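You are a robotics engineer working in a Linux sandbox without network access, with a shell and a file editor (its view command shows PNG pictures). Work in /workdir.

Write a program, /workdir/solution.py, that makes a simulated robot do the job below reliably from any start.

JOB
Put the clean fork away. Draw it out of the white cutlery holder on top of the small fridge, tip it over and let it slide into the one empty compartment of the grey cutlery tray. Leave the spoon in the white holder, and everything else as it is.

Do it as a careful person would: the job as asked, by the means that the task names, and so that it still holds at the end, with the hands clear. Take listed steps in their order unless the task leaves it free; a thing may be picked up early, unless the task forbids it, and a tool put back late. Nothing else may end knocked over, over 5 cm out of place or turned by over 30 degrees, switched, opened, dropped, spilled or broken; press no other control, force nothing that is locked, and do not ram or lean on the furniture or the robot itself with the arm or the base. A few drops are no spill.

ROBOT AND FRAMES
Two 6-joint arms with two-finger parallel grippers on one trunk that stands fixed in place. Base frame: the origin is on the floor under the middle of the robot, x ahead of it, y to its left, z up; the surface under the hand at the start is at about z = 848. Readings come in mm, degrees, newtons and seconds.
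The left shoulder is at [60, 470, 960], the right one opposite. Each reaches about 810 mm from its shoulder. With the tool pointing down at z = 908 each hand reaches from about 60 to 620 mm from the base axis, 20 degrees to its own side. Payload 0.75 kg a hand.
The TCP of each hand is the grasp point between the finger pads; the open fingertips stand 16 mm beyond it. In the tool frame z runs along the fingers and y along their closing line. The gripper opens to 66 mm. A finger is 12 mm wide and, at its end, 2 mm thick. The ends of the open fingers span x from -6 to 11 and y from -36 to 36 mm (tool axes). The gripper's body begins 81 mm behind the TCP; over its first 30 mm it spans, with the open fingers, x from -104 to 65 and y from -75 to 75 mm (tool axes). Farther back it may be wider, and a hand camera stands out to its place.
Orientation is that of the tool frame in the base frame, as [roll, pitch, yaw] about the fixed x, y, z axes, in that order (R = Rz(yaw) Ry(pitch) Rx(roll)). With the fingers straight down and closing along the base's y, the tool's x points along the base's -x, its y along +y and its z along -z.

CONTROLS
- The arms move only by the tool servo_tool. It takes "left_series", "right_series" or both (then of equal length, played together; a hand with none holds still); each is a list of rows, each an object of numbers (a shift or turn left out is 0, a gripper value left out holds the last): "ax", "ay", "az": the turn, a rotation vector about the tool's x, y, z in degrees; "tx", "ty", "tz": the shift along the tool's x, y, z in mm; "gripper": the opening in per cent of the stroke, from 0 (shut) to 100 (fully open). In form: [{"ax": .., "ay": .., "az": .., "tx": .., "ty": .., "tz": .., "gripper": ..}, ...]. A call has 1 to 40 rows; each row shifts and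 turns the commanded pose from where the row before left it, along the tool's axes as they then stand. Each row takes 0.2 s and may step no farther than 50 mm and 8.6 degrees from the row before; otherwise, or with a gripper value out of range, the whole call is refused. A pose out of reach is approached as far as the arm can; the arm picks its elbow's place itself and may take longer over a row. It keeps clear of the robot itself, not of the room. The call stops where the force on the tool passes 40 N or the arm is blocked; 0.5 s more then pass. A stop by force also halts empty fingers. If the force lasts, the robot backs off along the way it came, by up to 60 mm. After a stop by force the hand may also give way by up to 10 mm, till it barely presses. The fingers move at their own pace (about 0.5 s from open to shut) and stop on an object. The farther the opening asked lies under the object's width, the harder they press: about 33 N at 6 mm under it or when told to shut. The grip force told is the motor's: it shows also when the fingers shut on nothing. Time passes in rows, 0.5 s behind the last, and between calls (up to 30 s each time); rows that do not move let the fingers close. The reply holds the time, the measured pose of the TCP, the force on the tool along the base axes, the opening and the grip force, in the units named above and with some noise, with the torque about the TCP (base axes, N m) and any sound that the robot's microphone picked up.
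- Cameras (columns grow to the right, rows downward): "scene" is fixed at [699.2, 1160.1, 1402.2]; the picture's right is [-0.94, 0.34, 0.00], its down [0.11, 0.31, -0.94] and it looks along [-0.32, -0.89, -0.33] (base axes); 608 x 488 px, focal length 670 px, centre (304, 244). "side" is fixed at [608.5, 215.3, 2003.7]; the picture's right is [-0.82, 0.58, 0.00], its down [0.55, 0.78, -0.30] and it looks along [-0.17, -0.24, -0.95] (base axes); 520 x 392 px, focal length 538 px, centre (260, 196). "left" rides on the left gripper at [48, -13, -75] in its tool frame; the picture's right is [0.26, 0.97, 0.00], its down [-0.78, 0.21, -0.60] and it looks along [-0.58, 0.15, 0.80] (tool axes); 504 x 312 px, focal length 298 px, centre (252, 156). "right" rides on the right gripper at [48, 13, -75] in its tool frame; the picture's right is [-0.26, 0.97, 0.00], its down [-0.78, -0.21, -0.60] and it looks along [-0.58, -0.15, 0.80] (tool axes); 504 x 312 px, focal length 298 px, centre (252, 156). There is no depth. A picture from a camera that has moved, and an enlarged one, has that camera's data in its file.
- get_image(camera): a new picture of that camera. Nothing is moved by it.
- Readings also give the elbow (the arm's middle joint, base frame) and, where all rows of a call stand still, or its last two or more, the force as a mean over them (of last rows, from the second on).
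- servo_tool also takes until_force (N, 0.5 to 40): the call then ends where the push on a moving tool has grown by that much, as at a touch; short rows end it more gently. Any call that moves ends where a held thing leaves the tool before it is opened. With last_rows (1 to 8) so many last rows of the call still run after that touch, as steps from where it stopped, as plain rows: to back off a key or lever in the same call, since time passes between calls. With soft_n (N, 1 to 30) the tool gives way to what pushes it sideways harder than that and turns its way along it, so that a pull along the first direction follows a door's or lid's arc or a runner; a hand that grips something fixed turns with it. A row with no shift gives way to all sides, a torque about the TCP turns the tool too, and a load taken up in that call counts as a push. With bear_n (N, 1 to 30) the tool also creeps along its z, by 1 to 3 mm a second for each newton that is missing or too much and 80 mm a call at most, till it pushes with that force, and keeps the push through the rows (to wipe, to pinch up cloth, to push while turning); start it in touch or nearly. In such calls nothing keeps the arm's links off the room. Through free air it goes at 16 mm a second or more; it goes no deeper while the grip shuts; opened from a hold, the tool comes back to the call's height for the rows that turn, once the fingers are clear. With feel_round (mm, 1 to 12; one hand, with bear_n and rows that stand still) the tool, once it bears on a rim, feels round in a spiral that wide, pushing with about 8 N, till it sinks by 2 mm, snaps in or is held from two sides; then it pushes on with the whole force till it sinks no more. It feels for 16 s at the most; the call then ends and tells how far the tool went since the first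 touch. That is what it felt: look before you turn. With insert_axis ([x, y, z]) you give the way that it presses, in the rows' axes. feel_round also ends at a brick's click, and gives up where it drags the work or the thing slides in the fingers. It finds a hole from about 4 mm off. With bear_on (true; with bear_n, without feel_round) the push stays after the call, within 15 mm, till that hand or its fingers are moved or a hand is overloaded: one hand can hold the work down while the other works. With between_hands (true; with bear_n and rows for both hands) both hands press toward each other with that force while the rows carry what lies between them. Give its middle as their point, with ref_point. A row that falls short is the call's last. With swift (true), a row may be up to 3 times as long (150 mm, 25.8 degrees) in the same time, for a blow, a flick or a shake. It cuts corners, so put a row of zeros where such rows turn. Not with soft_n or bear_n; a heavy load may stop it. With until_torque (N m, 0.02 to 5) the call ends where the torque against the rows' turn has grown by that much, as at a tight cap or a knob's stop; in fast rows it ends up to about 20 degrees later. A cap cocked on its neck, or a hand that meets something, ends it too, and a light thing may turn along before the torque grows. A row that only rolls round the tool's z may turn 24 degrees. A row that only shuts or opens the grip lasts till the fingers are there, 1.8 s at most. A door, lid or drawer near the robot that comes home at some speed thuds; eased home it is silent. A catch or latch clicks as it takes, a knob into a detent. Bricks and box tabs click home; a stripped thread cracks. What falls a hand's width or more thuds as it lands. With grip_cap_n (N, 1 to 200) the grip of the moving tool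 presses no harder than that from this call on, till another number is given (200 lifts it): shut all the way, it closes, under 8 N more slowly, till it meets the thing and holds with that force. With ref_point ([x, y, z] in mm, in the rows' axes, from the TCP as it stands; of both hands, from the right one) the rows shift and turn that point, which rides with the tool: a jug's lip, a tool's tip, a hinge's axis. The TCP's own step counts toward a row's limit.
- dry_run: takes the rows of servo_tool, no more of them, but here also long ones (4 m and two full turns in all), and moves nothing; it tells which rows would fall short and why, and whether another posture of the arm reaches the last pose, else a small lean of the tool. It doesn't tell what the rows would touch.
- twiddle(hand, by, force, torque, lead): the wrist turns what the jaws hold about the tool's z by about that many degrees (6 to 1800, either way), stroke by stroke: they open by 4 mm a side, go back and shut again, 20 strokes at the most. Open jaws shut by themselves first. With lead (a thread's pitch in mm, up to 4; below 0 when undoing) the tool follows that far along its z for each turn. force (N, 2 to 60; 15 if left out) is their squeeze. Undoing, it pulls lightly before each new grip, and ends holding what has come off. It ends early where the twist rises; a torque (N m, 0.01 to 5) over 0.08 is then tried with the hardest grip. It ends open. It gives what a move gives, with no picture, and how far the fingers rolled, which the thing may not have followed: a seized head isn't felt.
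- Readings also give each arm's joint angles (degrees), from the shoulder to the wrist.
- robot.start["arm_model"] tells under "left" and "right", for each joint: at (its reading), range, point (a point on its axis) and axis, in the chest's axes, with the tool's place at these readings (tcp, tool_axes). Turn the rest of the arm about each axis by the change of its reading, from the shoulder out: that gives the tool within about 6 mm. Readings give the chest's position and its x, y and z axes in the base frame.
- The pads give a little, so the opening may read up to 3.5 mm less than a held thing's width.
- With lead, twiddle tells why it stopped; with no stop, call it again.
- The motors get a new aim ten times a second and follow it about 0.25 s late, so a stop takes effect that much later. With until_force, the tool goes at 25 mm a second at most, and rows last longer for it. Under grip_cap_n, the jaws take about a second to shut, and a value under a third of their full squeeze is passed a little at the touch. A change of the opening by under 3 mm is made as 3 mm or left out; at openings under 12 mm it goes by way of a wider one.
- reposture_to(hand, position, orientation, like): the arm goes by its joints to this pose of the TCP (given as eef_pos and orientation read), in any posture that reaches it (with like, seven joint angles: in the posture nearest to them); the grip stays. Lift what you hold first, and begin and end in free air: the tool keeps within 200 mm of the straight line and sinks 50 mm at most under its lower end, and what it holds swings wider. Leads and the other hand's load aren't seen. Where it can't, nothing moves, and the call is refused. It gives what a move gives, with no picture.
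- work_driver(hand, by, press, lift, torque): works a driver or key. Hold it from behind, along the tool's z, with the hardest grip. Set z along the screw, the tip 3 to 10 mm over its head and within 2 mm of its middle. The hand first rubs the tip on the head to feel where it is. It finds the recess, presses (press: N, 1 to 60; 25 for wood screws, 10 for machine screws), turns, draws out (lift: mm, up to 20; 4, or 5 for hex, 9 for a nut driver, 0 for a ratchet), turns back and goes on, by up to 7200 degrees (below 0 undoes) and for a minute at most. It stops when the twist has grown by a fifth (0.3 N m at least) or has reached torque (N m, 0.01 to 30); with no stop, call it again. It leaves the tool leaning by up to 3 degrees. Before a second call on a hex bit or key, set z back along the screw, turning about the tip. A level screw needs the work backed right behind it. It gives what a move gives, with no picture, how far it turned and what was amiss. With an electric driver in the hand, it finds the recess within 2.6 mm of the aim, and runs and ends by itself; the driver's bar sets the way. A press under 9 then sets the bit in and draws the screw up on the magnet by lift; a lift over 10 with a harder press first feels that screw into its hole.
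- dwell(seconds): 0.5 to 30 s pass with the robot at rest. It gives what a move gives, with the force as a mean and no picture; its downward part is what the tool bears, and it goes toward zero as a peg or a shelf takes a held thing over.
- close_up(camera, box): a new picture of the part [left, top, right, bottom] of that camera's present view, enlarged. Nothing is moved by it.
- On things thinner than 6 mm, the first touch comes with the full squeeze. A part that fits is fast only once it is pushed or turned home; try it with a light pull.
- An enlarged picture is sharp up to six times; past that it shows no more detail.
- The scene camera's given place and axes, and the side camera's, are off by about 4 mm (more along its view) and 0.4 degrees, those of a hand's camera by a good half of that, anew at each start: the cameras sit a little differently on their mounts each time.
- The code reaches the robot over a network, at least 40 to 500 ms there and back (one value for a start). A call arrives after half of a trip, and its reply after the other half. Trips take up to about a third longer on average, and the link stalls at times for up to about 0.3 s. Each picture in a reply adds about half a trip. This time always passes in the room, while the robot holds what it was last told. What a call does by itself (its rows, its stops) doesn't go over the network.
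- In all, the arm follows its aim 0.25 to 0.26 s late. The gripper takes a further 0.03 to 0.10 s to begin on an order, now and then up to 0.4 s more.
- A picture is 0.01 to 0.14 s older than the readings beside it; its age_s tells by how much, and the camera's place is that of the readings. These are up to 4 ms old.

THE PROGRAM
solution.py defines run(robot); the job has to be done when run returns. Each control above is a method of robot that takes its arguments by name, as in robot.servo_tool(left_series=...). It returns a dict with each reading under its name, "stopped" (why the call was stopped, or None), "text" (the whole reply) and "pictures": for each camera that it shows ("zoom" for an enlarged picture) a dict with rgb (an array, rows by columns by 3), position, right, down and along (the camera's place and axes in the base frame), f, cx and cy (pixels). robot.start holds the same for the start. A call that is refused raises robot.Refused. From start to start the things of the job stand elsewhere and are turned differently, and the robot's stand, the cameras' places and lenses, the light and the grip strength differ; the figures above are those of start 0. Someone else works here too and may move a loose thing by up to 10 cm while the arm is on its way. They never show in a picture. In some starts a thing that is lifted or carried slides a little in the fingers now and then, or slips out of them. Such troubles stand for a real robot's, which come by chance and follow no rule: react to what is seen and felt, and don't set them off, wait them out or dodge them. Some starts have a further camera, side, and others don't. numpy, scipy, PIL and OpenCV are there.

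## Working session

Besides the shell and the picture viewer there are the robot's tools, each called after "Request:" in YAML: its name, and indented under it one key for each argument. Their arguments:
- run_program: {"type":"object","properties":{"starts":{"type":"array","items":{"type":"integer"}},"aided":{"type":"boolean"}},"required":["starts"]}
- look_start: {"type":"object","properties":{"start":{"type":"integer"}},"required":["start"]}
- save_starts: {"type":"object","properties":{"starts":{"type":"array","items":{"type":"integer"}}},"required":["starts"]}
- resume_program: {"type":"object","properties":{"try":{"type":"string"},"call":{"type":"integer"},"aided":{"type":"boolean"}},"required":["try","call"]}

Start 0 reads:
time: 0.0
left_eef_pos: [324.5, 722.2, 1085.2]
left_orientation: [-178.5, -1.6, 180.0]
left_wrist_force: [-0.2, 1.2, -0.1]
left_torque: [0.02, 0.0, 0.03]
left_opening: 66.0
left_grip_force: 0.0
left_joint angles: [-43.6, 2.9, 0.0, 81.7, 0.0, 97.6, -43.7]
left_elbow: [113.8, 522.1, 1257.0]
right_eef_pos: [316.2, -159.4, 1076.7]
right_orientation: [-179.6, -0.4, -179.9]
right_wrist_force: [-0.4, -0.1, 0.1]
right_torque: [-0.03, -0.04, 0.03]
right_opening: 66.0
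right_grip_force: 0.0
right_joint angles: [50.4, 9.1, 0.0, 75.2, 0.1, 96.3, 50.3]
right_elbow: [128.0, -388.0, 1247.0]
chest position: [0.1, 0.1, 959.9]
chest axes: [[1.0, 0.0, 0.0], [0.0, 1.0, 0.0], [0.0, 0.0, 1.0]]
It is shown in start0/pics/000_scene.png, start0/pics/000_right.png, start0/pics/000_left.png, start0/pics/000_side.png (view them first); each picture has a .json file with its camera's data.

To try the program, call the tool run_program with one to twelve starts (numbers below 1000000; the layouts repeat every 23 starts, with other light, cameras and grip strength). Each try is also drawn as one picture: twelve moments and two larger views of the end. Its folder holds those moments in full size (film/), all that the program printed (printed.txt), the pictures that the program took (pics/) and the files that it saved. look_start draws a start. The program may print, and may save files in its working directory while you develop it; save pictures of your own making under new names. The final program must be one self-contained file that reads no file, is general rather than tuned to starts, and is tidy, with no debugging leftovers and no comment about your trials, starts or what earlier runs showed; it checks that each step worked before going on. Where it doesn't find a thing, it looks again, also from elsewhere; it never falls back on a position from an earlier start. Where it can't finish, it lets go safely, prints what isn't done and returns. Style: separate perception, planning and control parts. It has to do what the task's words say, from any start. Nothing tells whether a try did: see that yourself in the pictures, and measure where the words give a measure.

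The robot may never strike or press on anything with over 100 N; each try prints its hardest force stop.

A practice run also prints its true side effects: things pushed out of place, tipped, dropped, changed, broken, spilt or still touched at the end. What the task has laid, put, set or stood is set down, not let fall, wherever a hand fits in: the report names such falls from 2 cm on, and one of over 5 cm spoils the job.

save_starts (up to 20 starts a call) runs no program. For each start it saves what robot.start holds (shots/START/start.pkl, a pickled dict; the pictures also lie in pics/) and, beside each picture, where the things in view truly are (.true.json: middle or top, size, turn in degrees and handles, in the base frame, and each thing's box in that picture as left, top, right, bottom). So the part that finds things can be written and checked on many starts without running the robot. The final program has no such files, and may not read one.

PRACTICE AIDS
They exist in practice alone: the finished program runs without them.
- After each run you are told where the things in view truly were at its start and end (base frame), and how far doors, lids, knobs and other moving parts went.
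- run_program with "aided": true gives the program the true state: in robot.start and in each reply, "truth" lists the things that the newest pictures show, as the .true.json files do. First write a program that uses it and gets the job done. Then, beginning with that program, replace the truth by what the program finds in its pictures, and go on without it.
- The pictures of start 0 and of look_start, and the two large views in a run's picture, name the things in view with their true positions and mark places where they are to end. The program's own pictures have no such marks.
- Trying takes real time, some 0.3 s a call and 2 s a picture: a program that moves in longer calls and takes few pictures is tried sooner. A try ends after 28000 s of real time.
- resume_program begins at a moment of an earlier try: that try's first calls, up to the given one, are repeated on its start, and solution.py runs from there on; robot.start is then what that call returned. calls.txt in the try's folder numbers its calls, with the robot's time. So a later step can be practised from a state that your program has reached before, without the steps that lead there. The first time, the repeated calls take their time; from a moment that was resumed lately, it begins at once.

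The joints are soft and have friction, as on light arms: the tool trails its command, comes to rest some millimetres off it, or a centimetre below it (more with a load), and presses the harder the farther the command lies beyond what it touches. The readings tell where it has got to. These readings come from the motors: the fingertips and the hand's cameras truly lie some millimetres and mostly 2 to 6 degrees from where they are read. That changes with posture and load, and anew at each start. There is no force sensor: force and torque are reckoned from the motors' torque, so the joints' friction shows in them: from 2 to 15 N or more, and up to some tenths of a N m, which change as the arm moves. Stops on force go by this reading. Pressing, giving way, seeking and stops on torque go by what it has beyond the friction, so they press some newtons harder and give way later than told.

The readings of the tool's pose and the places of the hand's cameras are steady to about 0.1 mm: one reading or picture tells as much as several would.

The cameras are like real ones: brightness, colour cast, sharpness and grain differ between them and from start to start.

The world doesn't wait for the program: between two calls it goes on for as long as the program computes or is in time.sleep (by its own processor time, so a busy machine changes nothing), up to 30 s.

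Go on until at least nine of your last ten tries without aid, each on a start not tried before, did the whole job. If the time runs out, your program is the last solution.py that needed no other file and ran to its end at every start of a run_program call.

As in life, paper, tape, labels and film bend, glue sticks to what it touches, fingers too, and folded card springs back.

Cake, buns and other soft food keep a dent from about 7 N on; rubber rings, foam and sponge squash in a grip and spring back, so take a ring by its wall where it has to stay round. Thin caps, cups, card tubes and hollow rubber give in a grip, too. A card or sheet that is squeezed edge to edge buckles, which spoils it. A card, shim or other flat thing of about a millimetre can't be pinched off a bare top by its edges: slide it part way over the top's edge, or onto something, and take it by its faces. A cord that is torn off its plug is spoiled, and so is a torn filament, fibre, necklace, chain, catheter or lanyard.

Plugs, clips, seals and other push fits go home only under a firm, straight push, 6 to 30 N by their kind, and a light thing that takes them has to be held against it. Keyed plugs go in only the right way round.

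```bash
cd /workdir; ls -laR . | head -60; for f in start0/pics/*.json; do echo $f; cat $f; echo; done; nproc; free -g; python3 -V
```

```text
.:
total 16
drwxr-xr-x  4 agent agent 4096 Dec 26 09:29 .
drwxr-xr-x 22 root  root  4096 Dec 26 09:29 ..
drwxr-xr-x  2 agent agent 4096 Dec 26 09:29 pics
drwxr-xr-x  3 agent agent 4096 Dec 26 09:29 start0

./pics:
total 8
drwxr-xr-x 2 agent agent 4096 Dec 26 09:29 .
drwxr-xr-x 4 agent agent 4096 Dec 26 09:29 ..

./start0:
total 12
drwxr-xr-x 3 agent agent 4096 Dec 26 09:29 .
drwxr-xr-x 4 agent agent 4096 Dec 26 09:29 ..
drwxr-xr-x 2 agent agent 4096 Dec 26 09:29 pics

./start0/pics:
total 1148
drwxr-xr-x 2 agent agent   4096 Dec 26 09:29 .
drwxr-xr-x 3 agent agent   4096 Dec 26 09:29 ..
-rw-r--r-- 1 agent agent    197 Jan  1  1970 000_left.json
-rw-r--r-- 1 agent agent 193385 Jan  1  1970 000_left.png
-rw-r--r-- 1 agent agent    198 Jan  1  1970 000_right.json
-rw-r--r-- 1 agent agent 250583 Jan  1  1970 000_right.png
-rw-r--r-- 1 agent agent    195 Jan  1  1970 000_scene.json
-rw-r--r-- 1 agent agent 371810 Jan  1  1970 000_scene.png
-rw-r--r-- 1 agent agent    196 Jan  1  1970 000_side.json
-rw-r--r-- 1 agent agent 324435 Jan  1  1970 000_side.png
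start0/pics/000_left.json
{"position": [278.1, 711.6, 1161.8], "right": [-0.2561, 0.9665, -0.0167], "down": [0.7924, 0.2197, 0.5691], "along": [0.5537, 0.1325, -0.8222], "f": 297.7, "cx": 252.0, "cy": 156.0, "age_s": 0.036}
start0/pics/000_right.json
{"position": [269.0, -146.5, 1152.0], "right": [0.2545, 0.967, -0.0065], "down": [0.7807, -0.2016, 0.5915], "along": [0.5707, -0.1556, -0.8062], "f": 297.7, "cx": 252.0, "cy": 156.0, "age_s": 0.047}
start0/pics/000_scene.json
{"position": [699.2, 1160.1, 1402.2], "right": [-0.9394, 0.3429, 0.0], "down": [0.1135, 0.3109, -0.9436], "along": [-0.3235, -0.8864, -0.331], "f": 670.4, "cx": 304.0, "cy": 244.0, "age_s": 0.04}
start0/pics/000_side.json
{"position": [608.5, 215.3, 2003.7], "right": [-0.8179, 0.5754, 0.0], "down": [0.5493, 0.7807, -0.2981], "along": [-0.1715, -0.2438, -0.9545], "f": 538.5, "cx": 260.0, "cy": 196.0, "age_s": 0.015}
2
               total        used        free      shared  buff/cache   available
Mem:               3           0           3           0           0           3
Swap:              0           0           0
Python 3.13.15
```

View /workdir/start0/pics/000_scene.png

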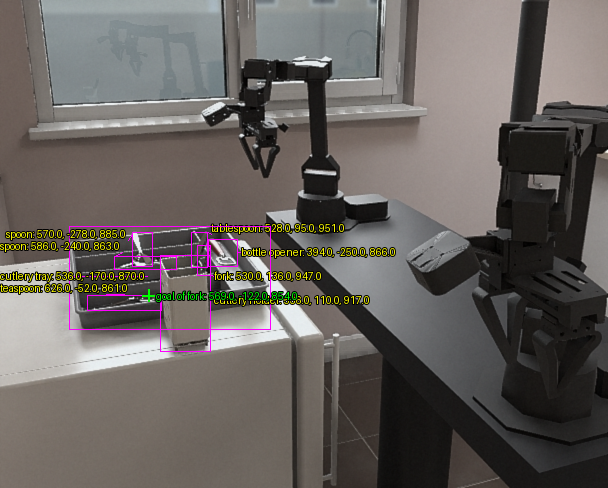

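View /workdir/start0/pics/000_side.png

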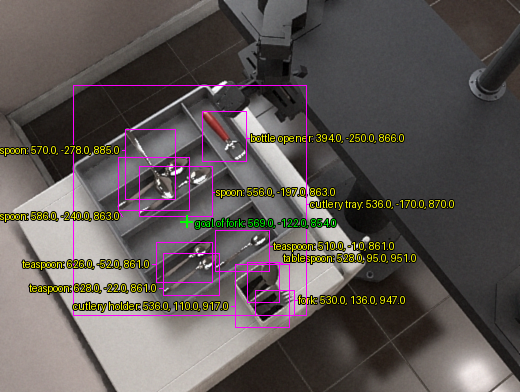

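View /workdir/start0/pics/000_left.png

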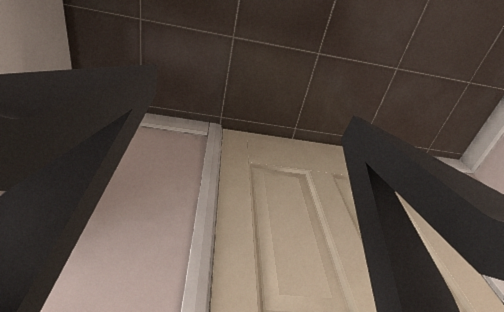

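View /workdir/start0/pics/000_right.png

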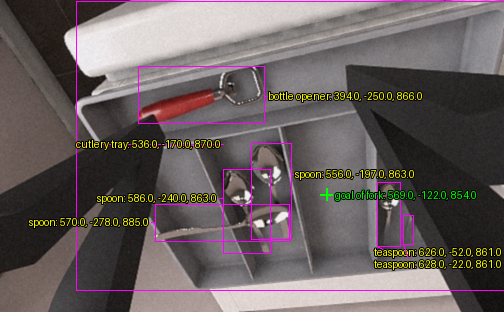

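Request:
save_starts:
  starts: [0,1,2,3,4,5,6,7,8,9,10,11,12,13,14,15,16,17,18,19]

```text
shots/0: start.pkl, pics/000_scene.true.json, pics/000_right.true.json, pics/000_left.true.json, pics/000_side.true.json
shots/1: start.pkl, pics/000_scene.true.json, pics/000_right.true.json, pics/000_left.true.json, pics/000_side.true.json
shots/2: start.pkl, pics/000_scene.true.json, pics/000_right.true.json, pics/000_left.true.json, pics/000_side.true.json
shots/3: start.pkl, pics/000_scene.true.json, pics/000_right.true.json, pics/000_left.true.json, pics/000_side.true.json
shots/4: start.pkl, pics/000_scene.true.json, pics/000_right.true.json, pics/000_left.true.json, pics/000_side.true.json
shots/5: start.pkl, pics/000_scene.true.json, pics/000_right.true.json, pics/000_left.true.json, pics/000_side.true.json
shots/6: start.pkl, pics/000_scene.true.json, pics/000_right.true.json, pics/000_left.true.json, pics/000_side.true.json
shots/7: start.pkl, pics/000_scene.true.json, pics/000_right.true.json, pics/000_left.true.json, pics/000_side.true.json
shots/8: start.pkl, pics/000_scene.true.json, pics/000_right.true.json, pics/000_left.true.json, pics/000_side.true.json
shots/9: start.pkl, pics/000_scene.true.json, pics/000_right.true.json, pics/000_left.true.json, pics/000_side.true.json
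shots/10: start.pkl, pics/000_scene.true.json, pics/000_right.true.json, pics/000_left.true.json, pics/000_side.true.json
shots/11: start.pkl, pics/000_scene.true.json, pics/000_right.true.json, pics/000_left.true.json, pics/000_side.true.json
shots/12: start.pkl, pics/000_scene.true.json, pics/000_right.true.json, pics/000_left.true.json, pics/000_side.true.json
shots/13: start.pkl, pics/000_scene.true.json, pics/000_right.true.json, pics/000_left.true.json, pics/000_side.true.json
shots/14: start.pkl, pics/000_scene.true.json, pics/000_right.true.json, pics/000_left.true.json, pics/000_side.true.json
shots/15: start.pkl, pics/000_scene.true.json, pics/000_right.true.json, pics/000_left.true.json, pics/000_side.true.json
shots/16: start.pkl, pics/000_scene.true.json, pics/000_right.true.json, pics/000_left.true.json, pics/000_side.true.json
shots/17: start.pkl, pics/000_scene.true.json, pics/000_right.true.json, pics/000_left.true.json, pics/000_side.true.json
shots/18: start.pkl, pics/000_scene.true.json, pics/000_right.true.json, pics/000_left.true.json, pics/000_side.true.json
shots/19: start.pkl, pics/000_scene.true.json, pics/000_right.true.json, pics/000_left.true.json, pics/000_side.true.json
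```

Request:
save_starts:
  starts: [20,21,22,23,24,25,26,27,28,29,30,31,32,33,34,35,36,37,38,39]

```text
shots/20: start.pkl, pics/000_scene.true.json, pics/000_right.true.json, pics/000_left.true.json, pics/000_side.true.json
shots/21: start.pkl, pics/000_scene.true.json, pics/000_right.true.json, pics/000_left.true.json, pics/000_side.true.json
shots/22: start.pkl, pics/000_scene.true.json, pics/000_right.true.json, pics/000_left.true.json, pics/000_side.true.json
shots/23: start.pkl, pics/000_scene.true.json, pics/000_right.true.json, pics/000_left.true.json, pics/000_side.true.json
shots/24: start.pkl, pics/000_scene.true.json, pics/000_right.true.json, pics/000_left.true.json, pics/000_side.true.json
shots/25: start.pkl, pics/000_scene.true.json, pics/000_right.true.json, pics/000_left.true.json, pics/000_side.true.json
shots/26: start.pkl, pics/000_scene.true.json, pics/000_right.true.json, pics/000_left.true.json, pics/000_side.true.json
shots/27: start.pkl, pics/000_scene.true.json, pics/000_right.true.json, pics/000_left.true.json, pics/000_side.true.json
shots/28: start.pkl, pics/000_scene.true.json, pics/000_right.true.json, pics/000_left.true.json, pics/000_side.true.json
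shots/29: start.pkl, pics/000_scene.true.json, pics/000_right.true.json, pics/000_left.true.json, pics/000_side.true.json
shots/30: start.pkl, pics/000_scene.true.json, pics/000_right.true.json, pics/000_left.true.json, pics/000_side.true.json
shots/31: start.pkl, pics/000_scene.true.json, pics/000_right.true.json, pics/000_left.true.json, pics/000_side.true.json
shots/32: start.pkl, pics/000_scene.true.json, pics/000_right.true.json, pics/000_left.true.json, pics/000_side.true.json
shots/33: start.pkl, pics/000_scene.true.json, pics/000_right.true.json, pics/000_left.true.json, pics/000_side.true.json
shots/34: start.pkl, pics/000_scene.true.json, pics/000_right.true.json, pics/000_left.true.json, pics/000_side.true.json
shots/35: start.pkl, pics/000_scene.true.json, pics/000_right.true.json, pics/000_left.true.json, pics/000_side.true.json
shots/36: start.pkl, pics/000_scene.true.json, pics/000_right.true.json, pics/000_left.true.json, pics/000_side.true.json
shots/37: start.pkl, pics/000_scene.true.json, pics/000_right.true.json, pics/000_left.true.json, pics/000_side.true.json
shots/38: start.pkl, pics/000_scene.true.json, pics/000_right.true.json, pics/000_left.true.json, pics/000_side.true.json
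shots/39: start.pkl, pics/000_scene.true.json, pics/000_right.true.json, pics/000_left.true.json, pics/000_side.true.json
```

```bash
cd /workdir; ls shots/0 shots/0/pics; cat shots/0/pics/000_scene.true.json; echo; python3 -c "
import pickle,numpy as np
s=pickle.load(open('shots/0/start.pkl','rb'))
for k,v in s.items():
    if k=='pictures':
        for c,p in v.items(): print(c,{a:(b if a!='rgb' else b.shape) for a,b in p.items()})
    else: print(k,v)
"; python3 -c "import cv2,scipy,numpy;print(cv2.__version__,scipy.__version__,numpy.__version__)"; pip list 2>/dev/null; which gcc g++ cc
```

```text
shots/0:
pics
start.pkl

shots/0/pics:
000_left.json
000_left.png
000_left.true.json
000_right.json
000_right.png
000_right.true.json
000_scene.json
000_scene.png
000_scene.true.json
000_side.json
000_side.png
000_side.true.json
{"time_s": 0.0, "things": [{"name": "fork", "centre": [530.0, 136.0, 947.0], "size": [172.0, 25.0, 13.0], "yaw": 160.0, "tilt": 66, "foot_top_z": [865.0, 1029.0], "box": [197, 245, 210, 275]}, {"name": "cutlery tray", "top": [569.0, -122.0, 854.0], "size": [85.0, 266.0], "yaw": 90.0}, {"name": "tablespoon", "centre": [528.0, 95.0, 951.0], "size": [182.0, 40.0, 13.0], "yaw": -175.0, "tilt": 64, "foot_top_z": [865.0, 1037.0], "box": [191, 232, 207, 267]}, {"name": "bottle opener", "centre": [394.0, -250.0, 866.0], "size": [140.0, 41.0, 23.0], "yaw": 94.0, "tilt": 0, "foot_top_z": [854.0, 877.0], "handles": [[396.0, -281.0, 865.0]], "box": [208, 239, 237, 266]}, {"name": "spoon", "centre": [556.0, -197.0, 863.0], "size": [189.0, 39.0, 18.0], "yaw": 179.0, "tilt": 0, "foot_top_z": [854.0, 872.0], "handles": [[582.0, -197.0, 862.0]]}, {"name": "cutlery tray", "centre": [536.0, -170.0, 870.0], "size": [400.0, 360.0, 40.0], "yaw": 90.0, "tilt": 0, "foot_top_z":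 [850.0, 890.0], "box": [69, 226, 270, 329]}, {"name": "teaspoon", "centre": [510.0, -1.0, 861.0], "size": [140.0, 29.0, 14.0], "yaw": 180.0, "tilt": 0, "foot_top_z": [854.0, 868.0], "handles": [[529.0, -1.0, 861.0]]}, {"name": "spoon", "centre": [586.0, -240.0, 863.0], "size": [189.0, 39.0, 18.0], "yaw": -179.0, "tilt": 0, "foot_top_z": [854.0, 872.0], "handles": [[612.0, -239.0, 862.0]], "box": [114, 256, 176, 269]}, {"name": "spoon", "centre": [570.0, -278.0, 885.0], "size": [189.0, 39.0, 18.0], "yaw": 89.0, "tilt": 9, "foot_top_z": [861.0, 909.0], "handles": [[569.0, -304.0, 889.0]], "box": [132, 232, 152, 266]}, {"name": "teaspoon", "centre": [626.0, -52.0, 861.0], "size": [140.0, 29.0, 14.0], "yaw": -180.0, "tilt": 0, "foot_top_z": [854.0, 868.0], "handles": [[645.0, -52.0, 861.0]], "box": [87, 295, 161, 310]}, {"name": "teaspoon", "centre": [628.0, -22.0, 861.0], "size": [140.0, 29.0, 14.0], "yaw": -180.0, "tilt": 0, "foot_top_z": [854.0, 868.0], "handles": [[647.0, -22.0, 861.0]]}, {"name": "cutlery holder", "centre": [536.0, 110.0, 917.0], "size": [95.0, 64.0, 134.0], "yaw": 90.0, "tilt": 0, "foot_top_z": [850.0, 984.0], "box": [160, 255, 210, 351]}]}
stopped None
text time: 0.0
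left_eef_pos: [324.5, 722.2, 1085.2]
left_orientation: [-178.5, -1.6, 180.0]
left_wrist_force: [-0.2, 1.2, -0.1]
left_torque: [0.02, 0.0, 0.03]
left_opening: 66.0
left_grip_force: 0.0
left_joint angles: [-43.6, 2.9, 0.0, 81.7, 0.0, 97.6, -43.7]
left_elbow: [113.8, 522.1, 1257.0]
right_eef_pos: [316.2, -159.4, 1076.7]
right_orientation: [-179.6, -0.4, -179.9]
right_wrist_force: [-0.4, -0.1, 0.1]
right_torque: [-0.03, -0.04, 0.03]
right_opening: 66.0
right_grip_force: 0.0
right_joint angles: [50.4, 9.1, 0.0, 75.2, 0.1, 96.3, 50.3]
right_elbow: [128.0, -388.0, 1247.0]
chest position: [0.1, 0.1, 959.9]
chest axes: [[1.0, 0.0, 0.0], [0.0, 1.0, 0.0], [0.0, 0.0, 1.0]]
time 0.0
left_eef_pos [324.5, 722.2, 1085.2]
left_orientation [-178.5, -1.6, 180.0]
left_wrist_force [-0.2, 1.2, -0.1]
left_torque [0.02, 0.0, 0.03]
left_opening 66.0
left_grip_force 0.0
left_joint angles [-43.6, 2.9, 0.0, 81.7, 0.0, 97.6, -43.7]
left_elbow [113.8, 522.1, 1257.0]
right_eef_pos [316.2, -159.4, 1076.7]
right_orientation [-179.6, -0.4, -179.9]
right_wrist_force [-0.4, -0.1, 0.1]
right_torque [-0.03, -0.04, 0.03]
right_opening 66.0
right_grip_force 0.0
right_joint angles [50.4, 9.1, 0.0, 75.2, 0.1, 96.3, 50.3]
right_elbow [128.0, -388.0, 1247.0]
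chest position [0.1, 0.1, 959.9]
chest axes [[1.0, 0.0, 0.0], [0.0, 1.0, 0.0], [0.0, 0.0, 1.0]]
scene {'position': array([ 699.2, 1160.1, 1402.2]), 'right': array([-0.9394,  0.3429,  0.    ]), 'down': array([ 0.1135,  0.3109, -0.9436]), 'along': array([-0.3235, -0.8864, -0.331 ]), 'f': 670.4, 'cx': 304.0, 'cy': 244.0, 'age_s': 0.04, 'rgb': (488, 608, 3)}
right {'position': array([ 269. , -146.5, 1152. ]), 'right': array([ 0.2545,  0.967 , -0.0065]), 'down': array([ 0.7807, -0.2016,  0.5915]), 'along': array([ 0.5707, -0.1556, -0.8062]), 'f': 297.7, 'cx': 252.0, 'cy': 156.0, 'age_s': 0.047, 'rgb': (312, 504, 3)}
left {'position': array([ 278.1,  711.6, 1161.8]), 'right': array([-0.2561,  0.9665, -0.0167]), 'down': array([0.7924, 0.2197, 0.5691]), 'along': array([ 0.5537,  0.1325, -0.8222]), 'f': 297.7, 'cx': 252.0, 'cy': 156.0, 'age_s': 0.036, 'rgb': (312, 504, 3)}
side {'position': array([ 608.5,  215.3, 2003.7]), 'right': array([-0.8179,  0.5754,  0.    ]), 'down': array([ 0.5493,  0.7807, -0.2981]), 'along': array([-0.1715, -0.2438, -0.9545]), 'f': 538.5, 'cx': 260.0, 'cy': 196.0, 'age_s': 0.015, 'rgb': (392, 520, 3)}
arm_model {'left': {'at': [-43.62, 2.91, 0.0, 81.7, -0.04, 97.64, -43.68], 'range': [[-175.0, 175.0], [-104.0, 70.0], [0.0, 0.0], [2.0, 178.0], [-175.0, 175.0], [-105.0, 126.0], [-175.0, 175.0]], 'point': [[60.0, 470.0, -48.1], [60.0, 470.0, 0.0], [60.0, 470.0, 0.0], [114.1, 521.5, 296.6], [258.2, 658.9, 315.4], [330.3, 727.5, 324.8], [327.3, 724.8, 220.1]], 'axis': [[0.0, 0.0, -1.0], [-0.6898, 0.724, 0.0], [0.0, 0.0, 0.0], [-0.6898, 0.724, 0.0], [-0.7208, -0.6868, -0.0941], [-0.6899, 0.7239, 0.0008], [0.0289, 0.0264, 0.9992]], 'slides': [False, False, False, False, False, False, False], 'tcp': [324.6, 722.3, 125.2], 'tool_axes': [[-0.9996, 0.0006, 0.0281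], [-0.0001, 0.9997, -0.0264], [-0.0281, -0.0264, -0.9993]]}, 'right': {'at': [50.44, 9.11, 0.0, 75.18, 0.12, 96.28, 50.32], 'range': [[-175.0, 175.0], [-104.0, 70.0], [0.0, 0.0], [2.0, 178.0], [-175.0, 175.0], [-105.0, 126.0], [-175.0, 175.0]], 'point': [[60.0, -470.0, -48.1], [60.0, -470.0, 0.0], [60.0, -470.0, 0.0], [127.7, -388.0, 286.8], [254.5, -234.6, 306.7], [317.9, -157.9, 316.6], [317.0, -158.6, 211.9]], 'axis': [[0.0, 0.0, 1.0], [-0.7709, 0.6369, 0.0], [0.0, 0.0, 0.0], [-0.7709, 0.6369, 0.0], [0.6338, 0.7671, 0.0994], [-0.7711, 0.6368, 0.0022], [-0.008, -0.0063, -0.9999]], 'slides': [False, False, False, False, False, False, False], 'tcp': [316.3, -159.2, 116.9], 'tool_axes': [[-1.0, -0.0014, 0.0073], [-0.0014, 1.0, -0.0063], [-0.0073, -0.0063, -1.0]]}}
4.12.0 1.16.1 2.3.5which: no gcc in (/usr/local/sbin:/usr/local/bin:/usr/sbin:/usr/bin:/sbin:/bin)
which: no g++ in (/usr/local/sbin:/usr/local/bin:/usr/sbin:/usr/bin:/sbin:/bin)
which: no cc in (/usr/local/sbin:/usr/local/bin:/usr/sbin:/usr/bin:/sbin:/bin)
```

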